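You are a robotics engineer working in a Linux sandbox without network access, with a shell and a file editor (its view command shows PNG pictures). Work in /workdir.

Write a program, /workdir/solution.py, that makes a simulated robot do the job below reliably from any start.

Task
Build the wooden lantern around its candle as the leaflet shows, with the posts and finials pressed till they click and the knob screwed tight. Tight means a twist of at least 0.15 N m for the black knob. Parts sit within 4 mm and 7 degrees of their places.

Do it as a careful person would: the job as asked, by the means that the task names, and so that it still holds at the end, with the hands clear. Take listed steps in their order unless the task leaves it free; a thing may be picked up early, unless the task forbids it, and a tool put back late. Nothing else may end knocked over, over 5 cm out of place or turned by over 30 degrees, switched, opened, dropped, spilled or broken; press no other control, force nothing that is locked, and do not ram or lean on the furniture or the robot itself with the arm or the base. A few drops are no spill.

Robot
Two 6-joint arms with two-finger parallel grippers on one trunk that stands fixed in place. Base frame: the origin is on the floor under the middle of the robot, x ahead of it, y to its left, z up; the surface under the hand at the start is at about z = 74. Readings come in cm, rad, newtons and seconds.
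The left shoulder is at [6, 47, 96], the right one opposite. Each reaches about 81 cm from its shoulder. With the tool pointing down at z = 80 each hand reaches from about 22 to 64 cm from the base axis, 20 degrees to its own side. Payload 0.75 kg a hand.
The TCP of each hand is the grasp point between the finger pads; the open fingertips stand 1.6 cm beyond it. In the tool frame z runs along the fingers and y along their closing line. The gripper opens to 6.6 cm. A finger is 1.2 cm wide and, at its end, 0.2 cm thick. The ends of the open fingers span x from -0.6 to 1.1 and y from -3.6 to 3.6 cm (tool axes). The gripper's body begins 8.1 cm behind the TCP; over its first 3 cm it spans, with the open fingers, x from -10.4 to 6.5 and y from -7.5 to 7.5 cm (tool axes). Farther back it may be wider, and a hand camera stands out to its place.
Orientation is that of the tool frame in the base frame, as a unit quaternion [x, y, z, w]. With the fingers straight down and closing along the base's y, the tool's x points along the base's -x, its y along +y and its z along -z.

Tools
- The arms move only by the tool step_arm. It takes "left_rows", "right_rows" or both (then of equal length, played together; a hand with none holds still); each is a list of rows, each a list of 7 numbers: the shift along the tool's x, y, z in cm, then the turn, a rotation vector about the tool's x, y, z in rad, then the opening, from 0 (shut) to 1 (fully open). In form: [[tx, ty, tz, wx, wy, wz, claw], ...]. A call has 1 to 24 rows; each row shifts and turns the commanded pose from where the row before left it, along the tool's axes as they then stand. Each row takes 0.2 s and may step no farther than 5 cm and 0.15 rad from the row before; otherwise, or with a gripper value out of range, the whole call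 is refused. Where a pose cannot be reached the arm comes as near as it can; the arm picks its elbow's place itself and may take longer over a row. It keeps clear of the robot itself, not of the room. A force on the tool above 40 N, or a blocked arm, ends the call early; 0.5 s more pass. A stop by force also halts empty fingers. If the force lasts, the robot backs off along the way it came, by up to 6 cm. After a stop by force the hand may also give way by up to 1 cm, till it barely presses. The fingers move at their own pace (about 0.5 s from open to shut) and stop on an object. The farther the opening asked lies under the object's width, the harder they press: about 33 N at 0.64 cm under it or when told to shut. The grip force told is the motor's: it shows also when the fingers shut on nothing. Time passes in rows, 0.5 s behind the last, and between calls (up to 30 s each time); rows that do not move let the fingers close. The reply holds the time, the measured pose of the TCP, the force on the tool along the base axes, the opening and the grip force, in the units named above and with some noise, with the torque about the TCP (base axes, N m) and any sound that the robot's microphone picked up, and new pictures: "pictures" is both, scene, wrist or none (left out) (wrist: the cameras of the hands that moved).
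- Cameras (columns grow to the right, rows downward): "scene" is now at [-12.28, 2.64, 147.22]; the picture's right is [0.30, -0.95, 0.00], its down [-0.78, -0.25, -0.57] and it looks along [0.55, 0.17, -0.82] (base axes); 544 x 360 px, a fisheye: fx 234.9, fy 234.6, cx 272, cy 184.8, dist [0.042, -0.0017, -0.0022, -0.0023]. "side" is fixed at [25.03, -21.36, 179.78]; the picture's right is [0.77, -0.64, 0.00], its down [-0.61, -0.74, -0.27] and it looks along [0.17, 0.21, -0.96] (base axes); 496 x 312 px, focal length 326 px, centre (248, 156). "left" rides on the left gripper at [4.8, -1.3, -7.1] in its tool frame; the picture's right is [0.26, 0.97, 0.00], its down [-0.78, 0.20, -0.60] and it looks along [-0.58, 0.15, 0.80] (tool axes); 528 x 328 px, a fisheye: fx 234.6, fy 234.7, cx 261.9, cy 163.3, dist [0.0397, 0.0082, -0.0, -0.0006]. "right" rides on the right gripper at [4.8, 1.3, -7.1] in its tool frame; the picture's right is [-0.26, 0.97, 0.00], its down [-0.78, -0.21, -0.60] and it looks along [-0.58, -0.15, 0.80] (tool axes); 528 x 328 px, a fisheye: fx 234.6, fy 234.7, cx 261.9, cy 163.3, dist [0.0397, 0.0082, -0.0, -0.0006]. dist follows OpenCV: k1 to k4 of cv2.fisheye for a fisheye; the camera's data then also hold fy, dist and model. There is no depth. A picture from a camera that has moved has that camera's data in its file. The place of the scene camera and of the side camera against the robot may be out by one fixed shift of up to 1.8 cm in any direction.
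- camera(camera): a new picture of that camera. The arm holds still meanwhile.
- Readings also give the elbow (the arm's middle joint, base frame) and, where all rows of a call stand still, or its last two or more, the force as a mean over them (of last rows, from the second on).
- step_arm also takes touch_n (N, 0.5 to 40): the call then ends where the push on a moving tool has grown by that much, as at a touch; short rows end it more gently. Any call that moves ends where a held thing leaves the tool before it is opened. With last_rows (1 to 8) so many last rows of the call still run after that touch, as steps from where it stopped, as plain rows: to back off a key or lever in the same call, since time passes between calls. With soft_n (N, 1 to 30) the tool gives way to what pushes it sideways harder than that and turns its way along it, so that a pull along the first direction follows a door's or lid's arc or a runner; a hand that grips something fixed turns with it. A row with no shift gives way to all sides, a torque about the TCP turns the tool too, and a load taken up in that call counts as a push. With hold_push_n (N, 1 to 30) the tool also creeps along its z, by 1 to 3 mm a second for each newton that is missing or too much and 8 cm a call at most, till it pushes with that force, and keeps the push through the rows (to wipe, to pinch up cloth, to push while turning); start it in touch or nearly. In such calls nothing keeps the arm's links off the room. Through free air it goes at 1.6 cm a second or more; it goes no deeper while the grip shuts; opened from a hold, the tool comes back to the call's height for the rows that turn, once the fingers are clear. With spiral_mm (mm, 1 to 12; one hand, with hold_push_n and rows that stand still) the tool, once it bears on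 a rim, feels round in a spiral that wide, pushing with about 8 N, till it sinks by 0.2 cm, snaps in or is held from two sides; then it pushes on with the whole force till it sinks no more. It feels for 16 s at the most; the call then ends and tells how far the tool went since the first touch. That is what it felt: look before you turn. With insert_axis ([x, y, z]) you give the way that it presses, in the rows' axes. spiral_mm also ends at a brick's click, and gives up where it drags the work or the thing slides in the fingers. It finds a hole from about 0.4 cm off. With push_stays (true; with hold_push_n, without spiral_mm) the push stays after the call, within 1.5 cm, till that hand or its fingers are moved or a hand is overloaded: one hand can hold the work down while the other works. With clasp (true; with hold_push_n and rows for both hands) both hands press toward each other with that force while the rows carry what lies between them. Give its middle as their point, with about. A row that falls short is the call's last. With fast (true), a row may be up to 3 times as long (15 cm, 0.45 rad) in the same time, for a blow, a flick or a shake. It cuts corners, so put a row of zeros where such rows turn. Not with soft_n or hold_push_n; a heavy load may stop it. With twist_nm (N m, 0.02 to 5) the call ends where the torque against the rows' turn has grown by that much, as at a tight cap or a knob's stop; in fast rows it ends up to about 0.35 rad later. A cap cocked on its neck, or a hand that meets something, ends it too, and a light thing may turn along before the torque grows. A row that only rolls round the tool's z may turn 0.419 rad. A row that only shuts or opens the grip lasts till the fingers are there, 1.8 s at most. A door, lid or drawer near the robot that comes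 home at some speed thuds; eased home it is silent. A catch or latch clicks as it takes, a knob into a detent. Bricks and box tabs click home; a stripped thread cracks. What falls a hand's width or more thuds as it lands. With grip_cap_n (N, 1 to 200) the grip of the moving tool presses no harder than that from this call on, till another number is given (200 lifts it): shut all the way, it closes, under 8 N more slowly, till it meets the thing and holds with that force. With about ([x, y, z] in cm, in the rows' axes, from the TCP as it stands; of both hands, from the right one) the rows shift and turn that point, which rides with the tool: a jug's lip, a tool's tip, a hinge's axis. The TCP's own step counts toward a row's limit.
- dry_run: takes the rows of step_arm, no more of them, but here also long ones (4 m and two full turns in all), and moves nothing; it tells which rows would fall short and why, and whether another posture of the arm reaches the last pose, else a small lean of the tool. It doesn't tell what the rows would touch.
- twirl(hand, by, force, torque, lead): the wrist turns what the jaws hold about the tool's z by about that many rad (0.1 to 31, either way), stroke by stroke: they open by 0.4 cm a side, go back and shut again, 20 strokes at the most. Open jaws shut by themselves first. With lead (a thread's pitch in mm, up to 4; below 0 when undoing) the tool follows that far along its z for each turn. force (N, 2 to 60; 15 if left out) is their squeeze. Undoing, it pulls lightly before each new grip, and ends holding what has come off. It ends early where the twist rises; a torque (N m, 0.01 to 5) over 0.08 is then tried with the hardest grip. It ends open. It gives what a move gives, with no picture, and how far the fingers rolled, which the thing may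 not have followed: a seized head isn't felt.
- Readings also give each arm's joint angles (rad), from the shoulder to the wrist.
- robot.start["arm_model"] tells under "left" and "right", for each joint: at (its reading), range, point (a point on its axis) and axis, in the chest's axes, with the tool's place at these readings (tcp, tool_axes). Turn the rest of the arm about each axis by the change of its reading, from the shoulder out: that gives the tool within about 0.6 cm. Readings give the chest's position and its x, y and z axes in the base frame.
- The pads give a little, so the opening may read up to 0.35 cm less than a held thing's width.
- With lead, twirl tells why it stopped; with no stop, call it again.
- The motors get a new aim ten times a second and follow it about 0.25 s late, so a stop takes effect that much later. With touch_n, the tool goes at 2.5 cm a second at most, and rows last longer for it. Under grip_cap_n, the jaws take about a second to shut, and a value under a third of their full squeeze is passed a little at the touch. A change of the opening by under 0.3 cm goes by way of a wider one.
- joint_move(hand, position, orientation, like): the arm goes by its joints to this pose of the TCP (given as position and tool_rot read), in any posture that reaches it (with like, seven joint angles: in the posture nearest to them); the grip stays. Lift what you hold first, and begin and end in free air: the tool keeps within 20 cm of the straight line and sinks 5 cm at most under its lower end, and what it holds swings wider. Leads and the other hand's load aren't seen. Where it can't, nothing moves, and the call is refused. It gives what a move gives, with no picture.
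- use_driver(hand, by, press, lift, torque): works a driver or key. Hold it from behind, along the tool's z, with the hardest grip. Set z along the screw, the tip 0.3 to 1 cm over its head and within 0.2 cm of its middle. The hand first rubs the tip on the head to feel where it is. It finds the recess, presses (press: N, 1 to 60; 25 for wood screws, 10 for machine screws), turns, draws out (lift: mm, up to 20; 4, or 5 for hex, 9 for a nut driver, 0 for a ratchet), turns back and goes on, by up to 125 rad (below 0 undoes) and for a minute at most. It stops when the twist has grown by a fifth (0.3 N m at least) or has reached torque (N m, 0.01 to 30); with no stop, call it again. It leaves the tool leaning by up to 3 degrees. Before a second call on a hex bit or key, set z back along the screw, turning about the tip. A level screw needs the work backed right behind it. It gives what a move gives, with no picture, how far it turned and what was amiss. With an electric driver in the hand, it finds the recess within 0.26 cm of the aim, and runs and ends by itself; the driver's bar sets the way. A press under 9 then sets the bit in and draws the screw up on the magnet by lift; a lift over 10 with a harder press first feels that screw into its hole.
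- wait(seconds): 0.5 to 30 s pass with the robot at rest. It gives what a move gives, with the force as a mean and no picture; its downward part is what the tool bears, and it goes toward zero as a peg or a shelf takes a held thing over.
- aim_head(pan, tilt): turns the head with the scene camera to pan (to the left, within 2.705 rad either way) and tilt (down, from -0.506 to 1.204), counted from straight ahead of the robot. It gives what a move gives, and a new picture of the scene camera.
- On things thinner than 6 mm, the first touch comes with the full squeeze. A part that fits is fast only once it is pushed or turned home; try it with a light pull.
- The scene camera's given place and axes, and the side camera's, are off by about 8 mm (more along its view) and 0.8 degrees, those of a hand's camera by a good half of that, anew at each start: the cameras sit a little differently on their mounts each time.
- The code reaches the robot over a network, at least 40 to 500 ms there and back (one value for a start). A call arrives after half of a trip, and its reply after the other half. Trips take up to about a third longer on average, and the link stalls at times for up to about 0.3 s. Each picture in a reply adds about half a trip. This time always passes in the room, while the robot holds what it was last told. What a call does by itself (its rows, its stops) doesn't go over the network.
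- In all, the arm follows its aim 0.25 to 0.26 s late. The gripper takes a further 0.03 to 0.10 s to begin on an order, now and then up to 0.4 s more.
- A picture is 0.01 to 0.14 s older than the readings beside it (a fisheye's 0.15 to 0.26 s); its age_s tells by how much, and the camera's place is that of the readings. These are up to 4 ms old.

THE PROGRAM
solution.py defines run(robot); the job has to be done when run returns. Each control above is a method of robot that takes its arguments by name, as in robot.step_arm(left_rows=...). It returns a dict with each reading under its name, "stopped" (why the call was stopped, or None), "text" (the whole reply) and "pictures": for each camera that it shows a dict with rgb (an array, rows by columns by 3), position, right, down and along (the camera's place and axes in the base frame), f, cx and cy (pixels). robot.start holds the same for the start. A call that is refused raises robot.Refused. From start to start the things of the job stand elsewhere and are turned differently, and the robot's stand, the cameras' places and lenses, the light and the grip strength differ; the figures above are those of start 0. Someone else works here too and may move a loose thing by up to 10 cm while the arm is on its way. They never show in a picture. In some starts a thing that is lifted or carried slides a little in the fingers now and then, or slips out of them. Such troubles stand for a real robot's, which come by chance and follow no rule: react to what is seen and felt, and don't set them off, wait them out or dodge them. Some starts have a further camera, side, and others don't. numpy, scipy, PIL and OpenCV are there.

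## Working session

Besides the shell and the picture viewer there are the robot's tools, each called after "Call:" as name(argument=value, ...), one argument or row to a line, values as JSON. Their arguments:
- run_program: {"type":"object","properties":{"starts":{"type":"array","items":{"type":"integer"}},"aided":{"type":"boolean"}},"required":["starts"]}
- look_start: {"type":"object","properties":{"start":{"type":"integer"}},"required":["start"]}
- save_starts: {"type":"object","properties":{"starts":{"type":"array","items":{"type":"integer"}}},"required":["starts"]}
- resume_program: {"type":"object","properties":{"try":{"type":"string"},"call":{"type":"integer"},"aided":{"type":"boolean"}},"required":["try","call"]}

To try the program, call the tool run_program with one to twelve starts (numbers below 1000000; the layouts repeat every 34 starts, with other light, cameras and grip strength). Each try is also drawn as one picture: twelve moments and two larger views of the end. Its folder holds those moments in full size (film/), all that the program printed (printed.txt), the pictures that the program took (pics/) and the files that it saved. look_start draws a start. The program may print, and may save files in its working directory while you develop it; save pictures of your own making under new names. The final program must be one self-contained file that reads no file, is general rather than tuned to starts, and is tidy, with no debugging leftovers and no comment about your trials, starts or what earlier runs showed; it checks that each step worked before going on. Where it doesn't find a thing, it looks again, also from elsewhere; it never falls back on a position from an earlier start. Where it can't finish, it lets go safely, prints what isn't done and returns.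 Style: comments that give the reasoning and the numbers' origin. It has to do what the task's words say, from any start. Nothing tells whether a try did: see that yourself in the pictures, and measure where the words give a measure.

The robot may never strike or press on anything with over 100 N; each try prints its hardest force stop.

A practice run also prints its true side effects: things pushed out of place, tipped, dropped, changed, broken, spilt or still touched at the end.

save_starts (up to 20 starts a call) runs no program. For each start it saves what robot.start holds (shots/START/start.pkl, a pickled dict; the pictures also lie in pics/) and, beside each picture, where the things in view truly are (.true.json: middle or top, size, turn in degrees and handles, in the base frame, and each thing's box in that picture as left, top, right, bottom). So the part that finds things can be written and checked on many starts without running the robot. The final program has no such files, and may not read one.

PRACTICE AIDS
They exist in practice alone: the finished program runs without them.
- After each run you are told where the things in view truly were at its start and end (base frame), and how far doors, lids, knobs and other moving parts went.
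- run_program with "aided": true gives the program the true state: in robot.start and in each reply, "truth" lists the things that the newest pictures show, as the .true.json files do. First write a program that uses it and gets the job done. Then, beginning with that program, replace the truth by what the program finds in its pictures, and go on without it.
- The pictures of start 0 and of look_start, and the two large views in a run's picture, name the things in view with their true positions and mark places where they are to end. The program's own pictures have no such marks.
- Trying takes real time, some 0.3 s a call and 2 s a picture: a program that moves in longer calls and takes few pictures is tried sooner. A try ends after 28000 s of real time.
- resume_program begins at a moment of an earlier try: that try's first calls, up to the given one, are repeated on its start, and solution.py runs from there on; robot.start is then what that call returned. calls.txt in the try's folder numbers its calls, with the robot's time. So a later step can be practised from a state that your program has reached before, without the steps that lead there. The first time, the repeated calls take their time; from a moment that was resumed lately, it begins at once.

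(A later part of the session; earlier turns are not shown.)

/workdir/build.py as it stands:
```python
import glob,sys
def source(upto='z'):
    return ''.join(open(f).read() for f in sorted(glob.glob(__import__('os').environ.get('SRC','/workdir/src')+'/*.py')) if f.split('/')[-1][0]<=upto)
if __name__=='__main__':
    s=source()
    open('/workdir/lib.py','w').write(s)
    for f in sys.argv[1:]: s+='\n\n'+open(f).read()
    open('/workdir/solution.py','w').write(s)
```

```bash
cd /workdir; cat /tmp/pall.txt; ps aux | grep -c "pl.py"; wc -l src/*.py; cat opt.py; cat pall.sh; cat pl.py
```

```text
1
   193 src/a_geometry.py
   233 src/b_shapes.py
   428 src/c_vision.py
   176 src/d_finding.py
   124 src/e_room.py
   257 src/f_hand.py
   245 src/g_bench.py
   316 src/h_plan.py
   548 src/i_job.py
  2520 total
OPT.update(head=(14,6), minutes=95, skip=True)
cd /workdir; export OMP_NUM_THREADS=1 OPENBLAS_NUM_THREADS=1; echo ${@:-$(seq 0 33)} | tr ' ' '\n' | xargs -P2 -n3 python ${PROG:-pl.py} 2>&1 | sort -n
# planning-only dry run on recorded layouts
import build,sys,time,pickle,traceback,types,io,contextlib as cl
exec(compile(build.source(),'/workdir/lib_pl','exec')); open('/workdir/lib_pl','w').write(build.source())
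np.set_printoptions(precision=2,suppress=True,linewidth=200,legacy='1.25')
START=pickle.load(open('/workdir/shots/0/start.pkl','rb')); MOVES=[]; HIDDEN=[]; BB=[]
def tele(f,plan,*a):
    p=plan.part; seat=plan.seat; aside=seat.owner is None; MOVES.append((p.kind,plan.hand.side,COST[-1],aside,plan.grip.tilt,plan.goal[:2,3]))
    p.put(plan.goal if aside else inverse(seat.owner.pose())@plan.goal,np.zeros(6),seat.owner); f.bench.heard.append('snap')
Fitter.transfer=tele; Fitter.slide=tele; Bench.park=lambda *a:None
COST=[]; _c=Planner.cheapest
def _cc(*a): r=_c(*a); COST.append(r[0]); return r
Planner.cheapest=_cc
def reveal(b,kinds,*a):
    for h in HIDDEN[:]:
        if h[0] in kinds and b.world.of('roof')[0].parent: b.world.add(h[0],h[1],np.zeros(6)); HIDDEN.remove(h)
Bench.search=reveal; Builder.TRIES=1
def setup(n):
    b=Builder(types.SimpleNamespace(start=START)); things,b.bench.finder.front=pickle.load(open(f'/workdir/layouts/{n}.pkl','rb')); made=[]; MOVES.clear(); HIDDEN.clear(); BB[:]=[b]
    roof=[T for k,T,_ in things if k=='roof'][0]
    for kind,T,par in things:
        if kind in LOOSE and kind!='roof' and abs(carry(inverse(roof),T[:3,3])[:2]).max()<5: HIDDEN.append((kind,T)); made.append(None)
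        else: made.append(b.world.add(kind,T,np.zeros(6),None if par is None else made[par]))
    b.todo.pop(0); return b
def plan(n):
    b=setup(n); t0=time.process_time(); o=io.StringIO()
    with cl.redirect_stdout(o): b.build()
    print(n,'ok' if not b.todo else 'FAIL '+o.getvalue().split('\n')[0][9:],b.site is not None and b.site[:2,3].round(),'T'*int(10*MOVES[-5][4]),' '.join('%s%s:%s%.0f'%('*'*a,k[:3],h[0],c) for k,h,c,a,t,g in MOVES if c>3.5 or a and k!='base'),flush=True); return b
if __name__=='__main__':
    for n in sys.argv[1:]: plan(int(n))
```

```bash
cd /workdir; cat src/i_job.py
```

```text
# ---------------------------------------------------------------- building

class Fitter:
    """Takes single parts and puts them in their seats."""
    TWIST = 0.18   # N m as the motors read it: the task's 0.15, and 0.03 for the last joint's own friction
    PITCH = 0.125   # of the screw
    FREE_TURN = 32   # rad; the knob's thread is some 0.8 cm or 40 rad long

    def __init__(self, bench):
        self.bench, self.world = bench, bench.world
        self.errand = None   # the plan at work, and where its part was taken

    def watch(self, plan):
        """Brings the other hand to where it sees the seat and is out of the way."""
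        hand, bench, shape, seat = plan.hand, self.bench, plan.part.shape, plan.seat
        watcher, put, top = bench.other(hand), plan.goal @ plan.hold, seat.gates[0]
        poses = [shifted(put, height * UP) for height in (0, top + 1, top + 5)]
        poses += [T @ pose(-back * UP) for T in (put, plan.grasp()) for back in (0, 9)]
        poses += [put @ spin for spin in turns(8) if seat.screwed]
        solids = [hand.solids(hand.posture(T)) for T in poses]
        keep_off = sum(solids, hand.solids() + [(shape, shifted(plan.goal, height * UP)) for height in (0, top + 3)])
        if seat.owner is not None:
            # The part's lower end and all round it, seen across the view of the hand's own camera.
            points = carry(plan.goal, [*box_corners((top + 0.7) * UP, np.array([*shape.half[:2] - 0.2, 0.6])),
                                       *box_corners(top * UP, np.array([*shape.half[:2] + 0.7, 2.5]))])
            screens = solids[1][::2] + [(finger_bodies(GRIPS[seat.kind][2]), shifted(put, top * UP))]
            screens += [(part.shape, part.pose()) for part in self.world.things if part.under(bench.base)]
            with contextlib.suppress(Trouble):   # the hand's own camera can do without it
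                return bench.travel(watcher, bench.viewpoint(watcher, points, 0.55, keep_off, screens, along=put[:3, 1]))
        if Router(watcher, Room(keep_off), watcher.balls()).gap(watcher.q) < 4:
            bench.park(watcher)

    def expect(self, hand, part):
        """Makes sure that a part is still there; one that is in the lantern can only have moved with that."""
        thing = self.bench.base if part.under(self.bench.base) else part
        share, worth = self.bench.look(hand).shows(thing)
        if share < 0.35 and worth > 8:
            raise Missing(thing)

    def stand_off(self, plan):
        """Brings the hand as far behind its grasp as reach and room allow: the camera then has the best view."""
        hand, bench, away = plan.hand, self.bench, back_off(plan.part.kind)
        room, best = Room(bench.placed([plan.part]) + bench.other(hand).solids()), None
        for back in np.linspace(away, 11, 5):
            T = plan.grasp() @ pose(-back * UP)
            if not np.isfinite(strain(hand.posture(T))) or room.gap(T, bulk(hand.OPEN)) < 0.7:
                break
            best = T
        if best is None:
            best = plan.grasp() @ pose(-away * UP)
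            hand.open(plan.openings[0])
        bench.travel(hand, hand.joints(best))

    def approach(self, plan):
        """Brings the open fingers round the part, looking on the way: someone may have moved it."""
        hand, part = plan.hand, plan.part
        self.stand_off(plan)
        part.loosen(self.bench.finder.doubt(part.kind, 0.1 if part.parent else 0.2))
        self.expect(hand, part)
        hand.open(hand.OPEN if plan.lean[1, 2] else plan.openings[0])
        hand.move(plan.grasp() @ pose(-(back_off(part.kind) - 1) * UP), step=1.6, tries=1)
        self.expect(hand, part)
        for _ in range(3):
            hand.move(plan.grasp(), step=0.8, tries=1)
            self.bench.look(hand)
            if (abs(step_to(inverse(plan.grasp()) @ hand.pose(), pose())[:3]) < [0.15, 0.15, 0.12]).all():
                return

    def take(self, plan):
        hand, part = plan.hand, plan.part
        self.approach(plan)
        before = inverse(hand.pose()) @ part.pose() @ plan.lean
        self.bench.heard.clear()
        hand.open(0)
        if not hand.grips(part):
            print(f'The fingers closed to {hand.gap} cm on the {part.kind}.')
            raise Missing(part)
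        # The pads centre the part between them and turn it flat against them.
        grip = carry(before, GRIPS[part.kind][0] * UP)
        square = turn(cross(before[:3, :3] @ plan.hold[:3, 1], np.array([0.0, 1, 0])))
        part.put(pose(grip * [1, 0, 1], square) @ pose(-grip) @ before, np.zeros(6), hand.fingers)
        part.loosen([0.06, 0.03, 0.06, 0.006, 0.015, 0.01], about=grip)
        hand.held = part

    def lift(self, hand, seat):
        """Raises the held part straight up, till it is clear of the seat if it is in that."""
        part = hand.held
        depth = max(seat.gates[0] - seat.height(part), 0) if seat.owner is not None and seat.aside(part) < 2 else 0
        clear = shifted(hand.pose(), max(depth + headroom(part.kind) + 0.2, 2.5) * UP)
        hand.follow(hand.line(clear, 0.5, needed=0.7), free=False)
        self.bench.look(hand)

    def jolt(self, hand):
        """A touch may have moved the part in the fingers, or the base on the table."""
        hand.held.loosen([0.04, 0.02, 0.06, 0.008, 0.02, 0.008], about=TIP / 2)
        self.bench.base.loosen(spread(0.15, 0.002, 0.0002, 0.015))

    def check(self, hand, seat, touched=False):
        """Looks at the part and its seat from both hands."""
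        bench = self.bench
        if touched:
            self.jolt(hand)
        shares, worths = np.transpose([bench.look(either).shows(bench.base) for either in (hand, bench.other(hand))])
        if seat.owner.kind != 'rack' and worths.max() > 30 and shares[worths > 30].max() < 0.3:
            raise Missing(bench.base)

    def snapped(self, seat):
        return seat.clicks and self.bench.clicked()

    def feel(self, hand, seat):
        """Finds how far a post has slid down in the fingers, by a touch beside its hole; its long edges do not show that."""
        part, gate = hand.held, seat.gates[0]
        beside = 0.55 * unit((seat.pose() - seat.owner.pose())[:3, 3] * [1, 1, 0])
        hand.hover(shifted(seat.over(part, gate + 1.7), beside) @ inverse(part.local()), 0)
        for _ in range(4):
            before = seat.height(part)
            held_up = hand.sink(0.7, 0.25)
            if before - seat.height(part) < 0.4:
                break
        slid = seat.height(part) - gate
        hand.sink(-held_up - 0.6, 0.4)
        if slid > 0.2:
            part.nominal = shifted(part.nominal, -slid * hand.pose()[2, :3])
        self.jolt(hand)

    def enter(self, hand, seat, gate):
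        """Brings the part's lower end through the gate, the height at which it can catch.

        The fits leave about as much room as the arm's scatter, and a part that is dragged over a
        rim only swings in the fingers. So it is aimed in free air and tried with a light touch,
        till it goes in. Where it lands on the rim tells how to aim the next time.
        """
        part, touched, blocked, aim, chance = hand.held, False, 0, np.zeros(6), np.random.default_rng(0)
        depth = 0.5 if part.kind == 'panel' else min(0.35, gate)   # the posts' grooves are flared for 0.2 cm
        for tries in range(30):
            free = hand.hover(nudged(seat.over(part, gate + (0.2 if tries else 0.3)), aim) @ inverse(part.local()), tries)
            blocked += not free
            if self.snapped(seat):
                return
            if blocked > 2:
                break
            if free and seat.aside(part, aim) > 0.15 and tries % 3 < 2 and not touched:
                continue
            if not free:
                part.loosen([0.2, 0.02, 0.3, 0.008, 0.04, 0.008], about=TIP / 2)
            self.check(hand, seat, touched or not free)
            touched = free and seat.aside(part, aim) < min(0.08 + 0.01 * tries, 0.2)
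            if touched:
                held_up = hand.sink(seat.height(part) - gate + depth - (hand.pose() - hand.pose(hand.meant))[2, 3], 0.15)
                if held_up > 0.3 * depth and part.kind == 'panel':   # shaken, it slides down the flare
                    held_up = hand.wiggle(0.18)
                if held_up > 0.3 * depth:
                    self.check(hand, seat, touched)
                if seat.height(part) < gate - 0.5 * depth or self.snapped(seat) or seat.screwed and seat.aside(part) < 0.12:
                    return
                # A part that catches though it looks right is seen wrongly by a little; the aim then roams.
                roam = chance.normal(0, min(0.008 * tries, 0.07), 6) * [1, 1, 0, 0, 0, 0.1]
                aim = np.clip(0.85 * aim - 0.5 * seat.miss(part) + roam, -0.15, 0.15)
        raise Trouble(f'the {part.kind} does not go in')

    def lower(self, hand, seat, height):
        """Goes down to this height over the seat in short steps; tells whether nothing held the part up.

        A sound between two calls is lost, so the arm comes fully to rest where a click is due.
        """
        for step in itertools.chain((0.7, 1.0), itertools.repeat(1.5)):
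            left = seat.height(hand.held) - height - (hand.pose() - hand.pose(hand.meant))[2, 3]
            if hand.sink(np.clip(left, 0.01, step), 0.3, 5 if seat.clicks else 1) > 0.65:
                return False
            if left < step or self.snapped(seat):
                return True

    def insert(self, hand, seat, short):
        """Brings the held part down into the seat, all but the last short bit.

        Once it is well past the last place where it could catch, its own weight would do the rest.
        """
        part = hand.held
        gates = [gate for gate in seat.gates if gate < seat.height(part) + 0.2]
        slack = 0.5 if seat.clicks or short else min(seat.gates[-1] / 2, 0.6)
        for _ in range(6):
            if gates:
                self.enter(hand, seat, gates.pop(0))
            clear = self.snapped(seat) or self.lower(hand, seat, gates[0] + 0.3 if gates else -0.45 if seat.clicks else short - 0.2)
            if self.snapped(seat) or seat.clicks and seat.height(part) < 0.4 and self.click(hand):
                return
            self.check(hand, seat, touched=True)
            height = seat.height(part)
            if height < short + slack:
                return
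            gates = [gate for gate in seat.gates if gate < height + 0.5]
            if not clear and not (gates and gates[0] > height - 0.3):
                gates.insert(0, height)
        raise Trouble(f'the {part.kind} sticks')

    def click(self, hand):
        """Presses ever harder till the click is heard. The fingers slide along a part from about 24 N."""
        for force in (4, 9, 15):
            if not self.bench.clicked():
                hand.press(force)
        return self.bench.clicked()

    def screw(self, plan):
        """Turns the knob down its thread and tight.

        A stroke moves the last joint alone, so that the lantern is not dragged about; a tilted tool
        takes short strokes. Fingers that slip round the knob walk off it, so it is turned in one
        go only while it is surely far from the thread's end.
        """
        hand, knob, seat = plan.hand, plan.part, plan.seat
        free, height = 0, seat.height(knob)
        if not seat.has(knob):
            self.enter(hand, seat, seat.gates[0])
            free, height = self.FREE_TURN, seat.gates[0]
        first, last = np.clip(hand.q[5], -1.7, 1.7) + np.array([-0.9, 0.9]) if plan.grip.tilt else (-2.6, 2.6)
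        axes = hand.pose(np.append(hand.joints(seat.over(knob, 0) @ plan.hold, hand.q)[:5], first))[:3, :3]
        hold = pose(GRIPS['knob'][0] * UP - axes @ ((TIP[2] - GRIPS['knob'][1]) * UP), axes)
        self.leave(plan, height)
        for stroke in range(int(80 / (last - first))):
            angle, tight = last - hand.q[5], False
            free -= angle
            gently = free < 0 or seat.height(knob) < 0.25
            if stroke:
                hand.open(0, squeeze=200 if gently else 12)
                if not hand.grips(knob):
                    raise Trouble('the knob is not between the fingers')
            if stroke or gently:
                hand.sink(0.45 if gently else 0.27, 0.3)
            if gently:
                tight = self.tighten(hand, last)
            else:
                hand.roll(last, free=False)
            self.release(plan, 0 if tight else max(seat.height(knob) - self.PITCH * angle / (2 * np.pi), 0))
            if tight:
                return
            hand.roll(first)
            self.centre(plan, hold, stroke)
        raise Trouble('the knob does not get tight')

    def centre(self, plan, hold, stroke):
        """Brings the open fingers round the knob on its screw, to about a millimetre."""
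        hand, knob, seat = plan.hand, plan.part, plan.seat
        for tries in range(4):
            hand.hover(shifted(hold, seat.over(knob, seat.height(knob))[:3, 3]), stroke + tries)
            if tries == 0:
                self.check(hand, seat)
            if norm((shifted(hold, knob.pose()[:3, 3]) - hand.pose())[:3, 3] * [1, 1, 0.4]) < 0.09 + 0.02 * tries:
                return

    def tighten(self, hand, last):
        """Turns the knob bit by bit up to the last joint's reading last; tells whether it has got tight.

        The thread ends abruptly, and the full grip then slips at about 0.3 N m. A running thread
        reads up to 0.1 N m, and each reading scatters by 0.03, so four in a row are taken.
        """
        twists = []
        while hand.meant[5] < last + 0.3 * bool(twists) - 0.05 and len(twists) < 7:
            hand.roll(hand.meant[5] + 0.05 if twists else min(hand.meant[5] + 0.4, last), free=False)
            twists = twists + [hand.twist] if hand.twist > 0.12 else []
            if len(twists) > 3 and np.mean(twists[-4:]) > self.TWIST + 0.03 * (len(twists) < 7):
                return True
        return False

    def leave(self, plan, height):
        """From now on the part belongs to the seat's owner or to the table."""
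        part, seat, bench = plan.part, plan.seat, self.bench
        plan.hand.held = None
        if seat.owner is None:
            T = part.pose()
            part.put(upright([*T[:2, 3], seat.pose()[2, 3]], yaw_of(T)), bench.finder.doubt(part.kind, 0.2))
        else:
            part.put(inverse(seat.owner.pose()) @ seat.over(part, height), spread(0.04, 0.1, 0.006, 0.02), seat.owner)
            bench.base.loosen(spread(0.15, 0.002, 0.0002, 0.05 if seat.screwed else 0.015))

    def release(self, plan, height=0.0):
        plan.hand.open(plan.openings[1])
        self.leave(plan, height)

    def withdraw(self, plan):
        hand = plan.hand
        hand.follow(hand.line(hand.pose() @ pose(-back_off(plan.part.kind) * UP), 1.0, needed=0.6))
        self.bench.open_wide(hand)

    def confirm(self, hand, part):
        """Makes sure that a part is where it was left."""
        hands = [hand, self.bench.other(hand)] if part.parent else [hand]
        for _ in range(2):
            sights = [self.bench.look(either).sights[part] for either in hands]
            if max(sight.share for sight in sights) > 0.45 or sum(sight.worth.sum() for sight in sights) < 8:
                return
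            part.loosen(spread(0.3, 0.4 if part.parent else 0, 0.03, 0.1))
        raise Missing(part)

    def put(self, plan):
        """Brings the held part into the seat and leaves it there."""
        hand, part, seat, bench = plan.hand, plan.part, plan.seat, self.bench
        carried = not seat.has(part)
        if carried:
            over = shifted(plan.goal, (seat.gates[0] + headroom(part.kind)) * UP)
            bench.travel(hand, hand.joints(over @ inverse(part.local())))
            part.loosen([0.1, 0.02, 0.1, 0.004, 0.03, 0.006], about=TIP / 2)
        if seat.owner is None:
            bench.look(hand)
            hand.move(seat.over(part, 0.6) @ inverse(part.local()), step=0.6)
            self.lower(hand, seat, -0.2)
        else:
            self.check(hand, seat)
            if carried and part.kind == 'post':
                self.feel(hand, seat)
            if seat.screwed:
                self.screw(plan)
            else:
                self.insert(hand, seat, plan.grip.short)
        self.release(plan)
        self.withdraw(plan)
        if carried and not self.snapped(seat):
            self.confirm(hand, part)

    def begin(self, plan):
        """Takes the part; returns the place that it is taken from."""
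        part = plan.part
        self.watch(plan)
        racked = part.parent is not None and part.parent.kind == 'rack'
        origin = Seat(part.kind, part.parent, part.local(), [TENON]) if racked else Seat(part.kind, None, part.pose())
        self.errand = plan, plan.seat if plan.seat.has(part) else origin
        self.take(plan)
        return self.errand[1]

    def transfer(self, plan):
        origin = self.begin(plan)
        if origin is not plan.seat:
            self.lift(plan.hand, origin)
        self.put(plan)
        self.errand = None

    def slide(self, plan, poses):
        """Slides the base along the poses. Its peg is too short to carry it safely, so it is only just lifted."""
        hand = plan.hand
        self.begin(plan)
        path = [hand.q]
        for T in poses:
            path += hand.line(shifted(T, 0.3 * UP) @ inverse(plan.part.local()), 1.0, path[-1], slow=False)
        hand.follow(path[1:], free=False)
        self.lower(hand, plan.seat, -0.1)
        self.release(plan)
        self.withdraw(plan)
        self.confirm(hand, plan.part)
        self.errand = None

    def put_back(self, plan, origin):
        self.lift(plan.hand, origin if origin.aside(plan.part) < 2 else plan.seat)
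        plan.hand.reckon()
        plan.seat, plan.goal = origin, origin.pose()
        plan.openings = plan.openings[:1] * 2
        self.put(plan)

    def set_down(self, plan, origin):
        """Lets go where the hand is, once the part rests on something.

        A part that has slipped out over its seat or its slot has most likely dropped into that.
        """
        hand, part = plan.hand, plan.part
        if hand.grips(part) and not self.snapped(plan.seat) and part.kind != 'base':
            with contextlib.suppress(Trouble):
                while hand.sink(1.0, 0.4) < 0.6:
                    pass
        below = part.pose()[:3, 3] * [1, 1, 0]
        floor = Seat(part.kind, None, pose(below + (TABLE if part.kind == 'base' else self.bench.finder.floor_at(below)) * UP))
        plan.seat = next((seat for seat in (plan.seat, origin) if seat.owner is not None and seat.aside(part) < 0.7), floor)
        self.release(plan, np.clip(plan.seat.height(part), 0, plan.seat.gates[0]) * plan.seat.screwed)

    def recover(self, patient):
        """After a trouble, leaves the hand open and in free air. With patience, what it holds goes back to where it was."""
        plan, origin = self.errand
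        hand, part = plan.hand, plan.part
        held, home = hand.held is part, self.snapped(plan.seat)
        if held and patient and hand.grips(part) and not (home or part.kind == 'base' or origin is plan.seat):
            self.put_back(plan, origin)
            self.errand = None
            return
        if held:
            self.set_down(plan, origin)
        hand.open(max(plan.openings[0], hand.gap))
        if norm(hand.pose()[:3, 3] - part.middle()) < part.shape.radius + 4:
            with contextlib.suppress(Trouble):
                self.withdraw(plan)
        hand.reckon()
        self.errand = None
        if held and not home:
            self.confirm(hand, part)


class Builder:
    """Does the leaflet's steps in their order."""
    TRIES = 6

    def __init__(self, robot):
        self.bench = Bench(robot)
        self.world, self.planner, self.fitter = self.bench.world, Planner(self.bench), Fitter(self.bench)
        self.todo = ['survey', 'base'] + ORDER
        self.fitted, self.site = [], None
        self.astray, self.doubted = [], []   # things that are not where they were thought to be, and those that once were not
        self.clues = {}   # for a kind that is missing, the place to look at first

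    def loose(self, *kinds):
        return [thing for thing in self.world.of(*kinds) if thing not in self.fitted]

    def unknown(self):
        return [kind for kind in dict.fromkeys(LOOSE) for _ in range(self.todo.count(kind) - len(self.loose(kind)))]

    def catch_up(self):
        """Looks for all that has gone astray, so that nothing unknown lies in the way of the next move."""
        bench = self.bench
        while self.astray:
            thing = self.astray[0]
            if thing.kind == 'base':
                bench.find_again(thing)
            elif thing.kind in LOOSE:
                self.world.things.remove(thing)
                self.look_round(thing.kind, thing.middle())
                if thing.parent is not None and thing.kind in self.unknown():   # the fingers will tell if it is in its seat
                    self.world.things.append(thing)
            elif thing.parent is None or thing in self.doubted:
                self.world.things.remove(thing)
            elif not thing.under(bench.base):   # it may have moved with its rack's tray
                bench.find_again(thing.parent.parent)
            self.doubted.append(self.astray.pop(0))
        while self.clues:
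            self.look_round(*self.clues.popitem())

    def look_round(self, kind, place):
        self.bench.search(self.unknown(), np.array([*place[:2], TABLE + 1]), [], 6, [kind])

    def seek(self, kind):
        """Makes sure that the parts of a kind that are still needed are known; at least one must be."""
        self.bench.search(self.unknown(), None, [], 4 if self.loose(kind) else 10, [kind])
        if kind in LOOSE and not self.loose(kind):
            # It may have been moved to a place that was well seen at first, or been taken for another part of its colour.
            self.bench.surveyed = 0
            for part in self.loose(*(other for other in LOOSE if Finder.LOOKS[other][0] == Finder.LOOKS[kind][0])):
                self.world.things.remove(part)
                self.clues[part.kind] = part.middle()
            self.catch_up()
        if not self.loose(kind):
            raise Trouble(f'the {kind} is not to be found')

    def pairs(self, kind, base, roof=None):
        """The loose parts of a kind, each with a free seat.

        Racks are emptied from the front and seats are filled from the back: nothing then blocks reach or view.
        """
        side = SHOULDER['right' if kind == 'finial' else 'left']
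        seats = [seat for seat in seats_for(kind, base, roof) if not any(seat.has(part) for part in self.fitted if part.kind == kind)]
        begun = [(part, seat) for part in self.loose(kind) for seat in seats if seat.has(part)]
        return begun or list(zip(sorted(self.loose(kind), key=lambda part: norm(part.pose()[:3, 3] - SHOULDER['left'])),
                                 sorted(seats, key=lambda seat: -norm(seat.pose()[:3, 3] - side))))

    def carry_out(self, plan):
        if plan.part.kind == 'roof':   # it may have hidden something
            self.clues.update({kind: plan.part.middle() for kind in self.unknown()})
        self.fitter.transfer(plan)

    def make_room(self, part, seat, taken):
        """Sets a part aside if it lies on ground that is taken, or will be hard to bring to its seat when its turn comes."""
        before, base = set(ORDER[:ORDER.index(part.kind)]), Seat('base', None, self.site)
        lantern = [(SHAPES[kind], seat.pose()) for kind in sorted(before) for seat in seats_for(kind, base)] + [(SHAPES['base'], self.site)]
        for _ in range(3):
            plan = self.planner.plan(part, seat, self.bench.placed([part, *self.world.of('base', *before)]) + lantern, taken)
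            if plan is None:
                return
            self.carry_out(plan)

    def move_base(self):
        base, cleared = self.bench.base, []
        self.site = self.planner.site(base)
        site, way = Seat('base', None, self.site), self.planner.slide(base.pose(), self.site)
        taken = Room([(base.shape, T) for T in way])
        while pairs := [pair for kind in dict.fromkeys(LOOSE) for pair in self.pairs(kind, site) if pair[0] not in cleared]:
            # Tall things go first, and what lies in the way before what only has to change hands.
            part, seat = min(pairs, key=lambda pair: (self.planner.clear_of(pair[0].kind, pair[0].pose(), taken), -pair[0].shape.height))
            self.make_room(part, seat, taken)
            self.catch_up()
            cleared.append(part)
        for _ in range(3):
            if apart(base.pose(), self.site) < 2:
                return
            way = self.planner.slide(base.pose(), self.site)
            plan = self.planner.plan(base, site, via=[(0, T) for T in way[2:-2]])
            self.fitter.slide(plan, way[:1 + np.argmin([apart(T, plan.goal) for T in way])])
        raise Trouble('the base does not come along')

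    def add(self, kind):
        if not self.fitted and apart(self.bench.base.pose(), self.site) > 3:
            self.move_base()
        self.seek(kind)
        part, seat = self.pairs(kind, self.bench.base, next((part for part in self.fitted if part.kind == 'roof'), None))[0]
        again = seat.has(part)
        for _ in range(0 if again and self.fitter.snapped(seat) else 4):
            plan = self.planner.plan(part, seat)
            self.carry_out(plan)
            if plan.seat is seat:
                break
        if seat.height(part) > 0.4 or seat.aside(part) > 0.4:   # the task's 4 mm
            raise Trouble(f'the {kind} is not quite in its place')
        # A part that is down and stays silent when it is pressed a second time has clicked unheard.
        if seat.clicks and not self.bench.clicked() and not (again and not self.bench.heard):
            raise Trouble(f'the {kind} has not clicked')
        self.bench.heard.clear()
        self.fitted.append(part)

    def step(self, name):
        self.catch_up()
        if name == 'survey':
            self.bench.survey()
        elif name == 'base':
            self.move_base()
        else:
            self.add(name)

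    def attempt(self, action, *arguments):
        """Tells whether the action went through; if not, prints why."""
        try:
            action(*arguments)
            return True
        except (Trouble, np.linalg.LinAlgError) as trouble:
            print(f'Trouble: {trouble}')
            if isinstance(trouble, Missing) and trouble.thing not in self.astray:
                self.astray.append(trouble.thing)
            return False

    def build(self):
        failures = 0
        while self.todo and failures < self.TRIES:
            failures += 1
            if self.attempt(self.step, self.todo[0]):
                self.todo, failures = self.todo[1:], 0
            for patient in (True, True, False, False):
                if self.fitter.errand:
                    self.attempt(self.fitter.recover, patient)
        for hand in self.bench.hands.values():
            self.attempt(self.bench.park, hand)
        print('Not done: ' + ', '.join(self.todo) if self.todo else 'The lantern is built.')


def run(robot):
    Builder(robot).build()
```

```bash
cd /workdir; ps aux | head -30; ls -la /tmp/pall*; cat src/f_hand.py
```

```text
USER       PID %CPU %MEM    VSZ   RSS TTY      STAT START   TIME COMMAND
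root         1  0.7  0.3  69708 14868 ?        S<Ll Dec21   4:21 /process_api --firecracker-init --addr 0.0.0.0:2024 --max-ws-buffer-size 32768 --block-local-connections --log-vsock-port 5002 --control-vsock-port 5001 --listen-vsock-port 2024 --tcp-readiness-only --auth-required
root         2  0.0  0.0      0     0 ?        S    Dec21   0:00 [kthreadd]
root         3  0.0  0.0      0     0 ?        S    Dec21   0:00 [pool_workqueue_release]
root         4  0.0  0.0      0     0 ?        I<   Dec21   0:00 [kworker/R-rcu_gp]
root         5  0.0  0.0      0     0 ?        I<   Dec21   0:00 [kworker/R-sync_wq]
root         6  0.0  0.0      0     0 ?        I<   Dec21   0:00 [kworker/R-kvfree_rcu_reclaim]
root         7  0.0  0.0      0     0 ?        I<   Dec21   0:00 [kworker/R-slub_flushwq]
root         8  0.0  0.0      0     0 ?        I<   Dec21   0:00 [kworker/R-netns]
root        10  0.0  0.0      0     0 ?        I<   Dec21   0:00 [kworker/0:0H-events_highpri]
root        13  0.0  0.0      0     0 ?        I<   Dec21   0:00 [kworker/R-mm_percpu_wq]
root        14  0.0  0.0      0     0 ?        S    Dec21   0:00 [ksoftirqd/0]
root        15  0.0  0.0      0     0 ?        I    Dec21   0:06 [rcu_preempt]
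root        16  0.0  0.0      0     0 ?        S    Dec21   0:00 [rcu_exp_par_gp_kthread_worker/0]
root        17  0.0  0.0      0     0 ?        S    Dec21   0:00 [rcu_exp_gp_kthread_worker]
root        18  0.0  0.0      0     0 ?        S    Dec21   0:00 [migration/0]
root        19  0.0  0.0      0     0 ?        I<   Dec21   0:00 [kworker/R-vmap_drain]
root        20  0.0  0.0      0     0 ?        I<   Dec21   0:00 [kworker/R-vmap_drain_helpers]
root        21  0.0  0.0      0     0 ?        S    Dec21   0:00 [cpuhp/0]
root        22  0.0  0.0      0     0 ?        S    Dec21   0:00 [cpuhp/1]
root        23  0.0  0.0      0     0 ?        S    Dec21   0:00 [migration/1]
root        24  0.0  0.0      0     0 ?        S    Dec21   0:00 [ksoftirqd/1]
root        26  0.0  0.0      0     0 ?        I<   Dec21   0:00 [kworker/1:0H-kblockd]
root        27  0.0  0.0      0     0 ?        S    Dec21   0:00 [kdevtmpfs]
root        28  0.0  0.0      0     0 ?        I<   Dec21   0:00 [kworker/R-inet_frag_wq]
root        29  0.0  0.0      0     0 ?        I    Dec21   0:00 [rcu_tasks_kthread]
root        30  0.0  0.0      0     0 ?        I    Dec21   0:00 [rcu_tasks_rude_kthread]
root        31  0.0  0.0      0     0 ?        I    Dec21   0:00 [rcu_tasks_trace_kthread]
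root        32  0.0  0.0      0     0 ?        I<   Dec21   0:00 [kworker/R-cgroup_pidlist_destroy]
root        33  0.0  0.0      0     0 ?        S    Dec21   0:00 [kauditd]
-rw-r--r-- 1 agent agent 0 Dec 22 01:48 /tmp/pall.txt


# ---------------------------------------------------------------- one arm

def camera_pose(data):
    U, _, V = np.linalg.svd(np.array([data['right'], data['down'], data['along']]).T)
    return pose(data['position'], U @ V)


class Hand:
    """Moves one arm, whose joints trail their commands by friction and sag.

    A joint only follows once its command leads it by a certain angle. That lead is added to each
    command, for the direction that the joint is to go in, and is learnt anew from each free move.
    """
    # The leads in rad, measured on these arms: the middle between both directions and half their
    # difference, each as a constant and as a share of the joint's load.
    SAG = np.array([[0, -4, -4, 0, -1, 1], [0, -9.5, -8, 0, 0, 0]]) / 1000
    PLAY = np.array([[2.1, 3.5, 2.5, 1.2, 2, 1.2], [0, 7.5, 5, 0, 0, 0]]) / 1000
    SCATTER = np.array([1.2, 2, 2.5, 3, 3.5, 3]) / 1000   # of a lead from move to move
    STIFFNESS = np.array([70, 265, 240, 70, 190, 20])   # N m a rad, measured by pressing
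    TICK = 0.00153   # the step of the joint readings
    OPEN = 6.6

    def __init__(self, robot, world, side, hands, heard):
        self.robot, self.side, self.hands, self.heard = robot, side, hands, heard
        start = robot.start
        self.wrist = Wrist(world, side, self.angles(start))
        mount = inverse(self.told(start)) @ camera_pose(start['pictures'][side])
        self.camera = Camera(world, mount, [0.35, 0.35, 0.5] + [0.006] * 3, self.wrist)   # the task's mounting error
        self.fingers = Thing(world, 'fingers', pose(), [0.08] * 3 + [0.002] * 3, self.wrist)
        self.claw, self.squeeze, self.held = 1.0, 200, None
        self.way, self.learnt = np.zeros(6), np.zeros((6, 2))   # for each joint: more sag, more play
        self.unsure = np.tile(np.diag([0.003, 0.002]) ** 2, (6, 1, 1))
        self.read(start)
        self.assume(self.q)
        self.window = Picture(start['pictures'][side], self.camera)
        self.hide(self.window)
        self.window.free = cv2.erode(self.window.free, np.ones((21, 21)))   # aims miss by some 10 px

    def told(self, reply):
        return pose(reply[f'{self.side}_position'], Rotation.from_quat(reply[f'{self.side}_tool_rot']).as_matrix())

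    def angles(self, reply):
        """The joint angles. They read in steps of 1.5 mrad; the tool's pose is told more finely and fills these in."""
        q = np.array(reply[f'{self.side}_joint angles'])[READINGS] * SIGNS[self.side]
        weights = 0.0005 / np.repeat([0.01, 0.0007], 3)
        slopes = np.vstack([jacobian(self.side, q) * weights[:, None], np.eye(6)])
        misses = np.pad(step_to(self.told(reply), linkage(self.side, q)[0]) * weights, (0, 6))
        return q + np.linalg.lstsq(slopes, misses, rcond=None)[0]

    @property
    def q(self):
        return self.wrist.q

    def read(self, reply):
        q = self.angles(reply)
        if abs(q - self.q).max() > 0.0006:   # less than that is the readings' own noise
            self.wrist.read(q)
        self.gap = reply[f'{self.side}_finger_gap']
        self.twist = -self.told(reply)[:3, 2] @ reply[f'{self.side}_torque']   # against a forward roll

    def call(self, tool, **arguments):
        try:
            reply = getattr(self.robot, tool)(**arguments)
        except self.robot.Refused as refusal:
            self.assume(self.q)
            raise Trouble(f'{tool} was refused: {refusal}') from None
        for hand in self.hands.values() if tool != 'camera' else ():
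            hand.read(reply)
        self.heard += [sound for line in re.findall('heard: (.*)', reply['text']) for sound in line.split(', ')]
        return reply

    def pose(self, q=None):
        """Where the fingers truly are, now or at the readings q."""
        return self.wrist.pose(q) @ self.fingers.local()

    def posture(self, T):
        """Roughly the readings at any number of poses; good enough to judge their strain."""
        errors = self.wrist.world.x[self.wrist.errors]
        return joints_for(self.side, pose(-errors[9:12]) @ T) - errors[:6]

    def joints(self, T, near=None):
        """The readings at which the fingers truly have the pose T, by Newton's method."""
        q = self.posture(T) if near is None else near
        for _ in range(6):
            miss = step_to(T, self.pose(q))
            if norm(miss * [1, 1, 1, 20, 20, 20]) < 0.005:
                break
            q = q + np.clip(np.linalg.solve(jacobian(self.side, q), miss), -0.3, 0.3)
        if norm(miss[:3]) > 0.1 or q[2] < CRANK + 0.2 or q[4] < 0.12 or (q < LOWEST).any() or (q > HIGHEST).any():
            raise Trouble(f'the {self.side} hand cannot reach there')
        return q

    def grips(self, part):
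        """Whether the shut fingers have the part between them; the task says that the pads give by up to 0.35 cm."""
        return max(GRIPS[part.kind][2] - 0.4, 0.2) < self.gap < GRIPS[part.kind][2] + 0.3

    def balls(self, gap=None):
        load = self.held and (self.held.shape, inverse(self.pose()) @ self.held.pose())
        return bulk(self.gap if gap is None else gap, load)

    def solids(self, q=None):
        """The hand and forearm as obstacles for the other hand."""
        _, points, axes = linkage(self.side, self.q if q is None else q)
        forearm = pose(points[2], np.c_[cross(axes[2], axes[3]), axes[2], axes[3]])
        return [(SHAPES['gripper'], self.pose(q)), (SHAPES['fingers'], self.pose(q)), (SHAPES['forearm'], forearm)]

    def lead(self, q, way):
        load = loads(self.side, q)
        return (self.SAG[0] + self.SAG[1] * load + self.learnt[:, 0]
                + way * (self.PLAY[0] + self.PLAY[1] * abs(load) + self.learnt[:, 1]))

    def learn(self, before, asked):
        """A small Kalman filter for each joint. One that has stuck shows only that it needs more than it got."""
        surprise = self.command - self.q - self.lead(self.q, self.way)
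        stuck = abs(self.q - before) < 0.5 * self.TICK
        self.unsure += np.diag([0.0006, 0.0002]) ** 2 * (1 + 10 * min(norm(self.q - before), 1))
        for k in np.flatnonzero(asked & ~(stuck & (surprise * self.way < 0))):
            lever = np.array([1, self.way[k]])
            gain = self.unsure[k] @ lever / (lever @ self.unsure[k] @ lever + self.SCATTER[k] ** 2)
            self.learnt[k] += gain * np.clip(surprise[k] + stuck[k] * self.way[k] * self.TICK, -0.01, 0.01)
            self.unsure[k] -= np.outer(gain, lever @ self.unsure[k])

    def rows(self, command):
        """The rows from the last command to this one, each within the tool's limits.

        The robot keeps steps to 0.01 cm and 0.01 degree; they are rounded here, or the remainders would add up.
        """
        count, rows = int(apart(self.aim, linkage(self.side, command)[0]) / 3.6) + 1, []
        for q in np.linspace(self.command, command, count + 1)[1:]:
            step = step_to(inverse(self.aim) @ linkage(self.side, q)[0], pose())
            shift, spin = step[:3].round(2), np.radians(np.degrees(step[3:]).round(2))
            self.aim = self.aim @ pose(shift, turn(spin))
            rows.append([*shift.tolist(), *spin.tolist(), self.claw])
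        self.command = command
        return rows

    def play(self, rows, **options):
        for k in range(0, len(rows), 24):
            reply = self.call('step_arm', **{f'{self.side}_rows': rows[k:k + 24]}, pictures='none', **options)
            if reply['stopped'] or 'out of reach' in reply['text']:
                self.assume(self.q)
                raise Trouble(f'the {self.side} arm was stopped: {reply["stopped"] or "out of reach"}')

    def follow(self, path, free=True, start=None, rest=1):
        """Takes the joints through the readings of the path, and rests for some rows. Only a free move teaches their leads."""
        rows, before, moved = [], self.q, np.zeros(6, bool)
        at = self.q if start is None else start
        for q in path:
            going = abs(q - at) > 0.5 * self.TICK
            self.way, at, moved = np.where(going, np.sign(q - at), self.way), np.where(going, q, at), moved | going
            rows += self.rows(np.where(moved, q + self.lead(q, self.way), self.command))
        self.meant = path[-1]
        self.play(rows + [row for _ in range(rest) for row in self.rows(self.command)])
        if free:
            self.learn(before, moved)

    def line(self, T, step, q=None, slow=True, needed=1.0):
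        """Readings along the straight line to T, from here or from the readings q, slowing down towards its end.

        Beyond the share of it that is needed, the line ends where the arm's reach does.
        """
        start, path, done = self.pose(q), [self.q if q is None else q], 0.0
        length = apart(start, T) + 1e-6
        while done < length:
            done = min(done + min(step, 0.12 + 0.5 * (length - done) if slow else step), length)
            try:
                path.append(self.joints(nudged(start, step_to(T, start) * done / length), path[-1]))
            except Trouble:
                if done <= needed * length:
                    raise
                break
        return path[1:]

    def move(self, T, step=1.0, within=0.3, tries=3):
        """Goes straight to T through free air, and makes good what is missing."""
        for _ in range(tries):
            self.follow(self.line(T, step))
            if apart(self.pose(), T) < within:
                return

    def open(self, gap, squeeze=200):
        """Sets the fingers' gap, and the most that they may squeeze with in N; 200 is no limit."""
        claw = float(np.clip(gap / self.OPEN, 0, 1))
        if (claw, squeeze) != (self.claw, self.squeeze):
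            self.claw, self.squeeze = claw, squeeze
            self.play(self.rows(self.command) + self.rows(self.command), grip_cap_n=squeeze)

    def roll(self, angle, free=True):
        """Takes the last joint alone to this reading."""
        self.follow(np.linspace(self.meant, [*self.meant[:5], angle], 3)[1:], free, self.meant)

    def hover(self, T, tries):
        """Comes down to T from just above it, with every joint wound up in the way that it takes downwards.

        That repeats to half a millimetre. The leads become the mean of what these tries have needed.
        Tells whether the way was free: in free air the hand ends at most half a centimetre high.
        """
        q = self.joints(T, self.q)
        down = -np.linalg.inv(jacobian(self.side, q))[:, 2]
        self.way = self.way if tries else np.where(down < 0, -1.0, 1.0)
        above = q - 0.5 * down - 0.005 * self.way
        back, forth = (above + self.lead(q, sign * self.way) for sign in (-1, 1))
        commands = [(self.command + back) / 2, back, back, (back + forth) / 2, *np.linspace(forth, forth + q - above, 5)]
        self.meant = q
        self.play([row for command in commands + commands[-1:] for row in self.rows(command)])
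        free = (self.pose() - T)[2, 3] < 0.55
        self.learnt[:, 0] += free * (q - self.q) / (min(tries, 2) + 1.2)
        return free

    def sink(self, depth, step, rest=1):
        """Goes on straight down from where the last move was meant to end; returns how far it is held up."""
        path = self.line(shifted(self.pose(self.meant), -depth * UP), step, self.meant, slow=False)
        self.follow(path, False, self.meant, rest)
        return self.pose()[2, 3] - self.pose(self.meant)[2, 3]

    def wiggle(self, radius):
        """Circles twice round where the last move was meant to end; returns how far the hand is still held up."""
        T = self.pose(self.meant)
        ring = [self.joints(shifted(T, radius * about_z(angle)[0]), self.meant) for angle in np.arange(6) * np.pi / 3]
        self.follow(2 * ring + [self.meant], False, self.meant)
        return (self.pose() - T)[2, 3]

    def press(self, force):
        """Presses down that much harder for a moment, by loading each joint with its share of the force."""
        before, more = self.command, -force * jacobian(self.side, self.q)[2] / 100 / self.STIFFNESS
        self.play([row for share in (0.3, 0.7, 1, 1, 1, 1, 1, 0.7, 0.3, 0, 0, 0) for row in self.rows(before + share * more)])

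    def assume(self, command):
        self.command, self.meant, self.aim = command, self.q, linkage(self.side, command)[0]

    def reckon(self):
        """Gives the arm a command that is known here: rows only tell it steps from its last one."""
        self.assume(self.q + self.lead(self.q, np.zeros(6)))
        self.call('joint_move', hand=self.side, position=self.aim[:3, 3].tolist(),
                  orientation=Rotation.from_matrix(self.aim[:3, :3]).as_quat().tolist(),
                  like=np.insert(self.command * SIGNS[self.side], 2, 0).tolist())

    def sees(self, poses, points):
        """Which of the points the camera would show beside the open fingers, from each of the hand's poses."""
        cameras = poses @ self.camera.local()
        spots = self.window.pixels(carry(self.window.T, (points - cameras[:, None, :3, 3]) @ cameras[:, :3, :3]))
        return self.window.has(self.window.free, spots)

    def hide(self, picture):
        """Leaves this hand and its forearm out of the picture."""
        own = picture.camera is self.camera
        for side in (-1, 1):
            corners = [carry(self.pose(), section) for section in finger_corners(self.gap, side)]
            for near, far in zip(corners, corners[1:]):
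                picture.blot(picture.free, np.vstack([near, far]), 3 if own else 1)
        for shape, T in [] if own else self.solids()[::2]:
            for block in shape.blocks:
                corners = carry(T, box_corners(*block))
                if (carry(inverse(picture.T), corners)[:, 2] > 1).all():
                    picture.blot(picture.free, corners, 2)
```

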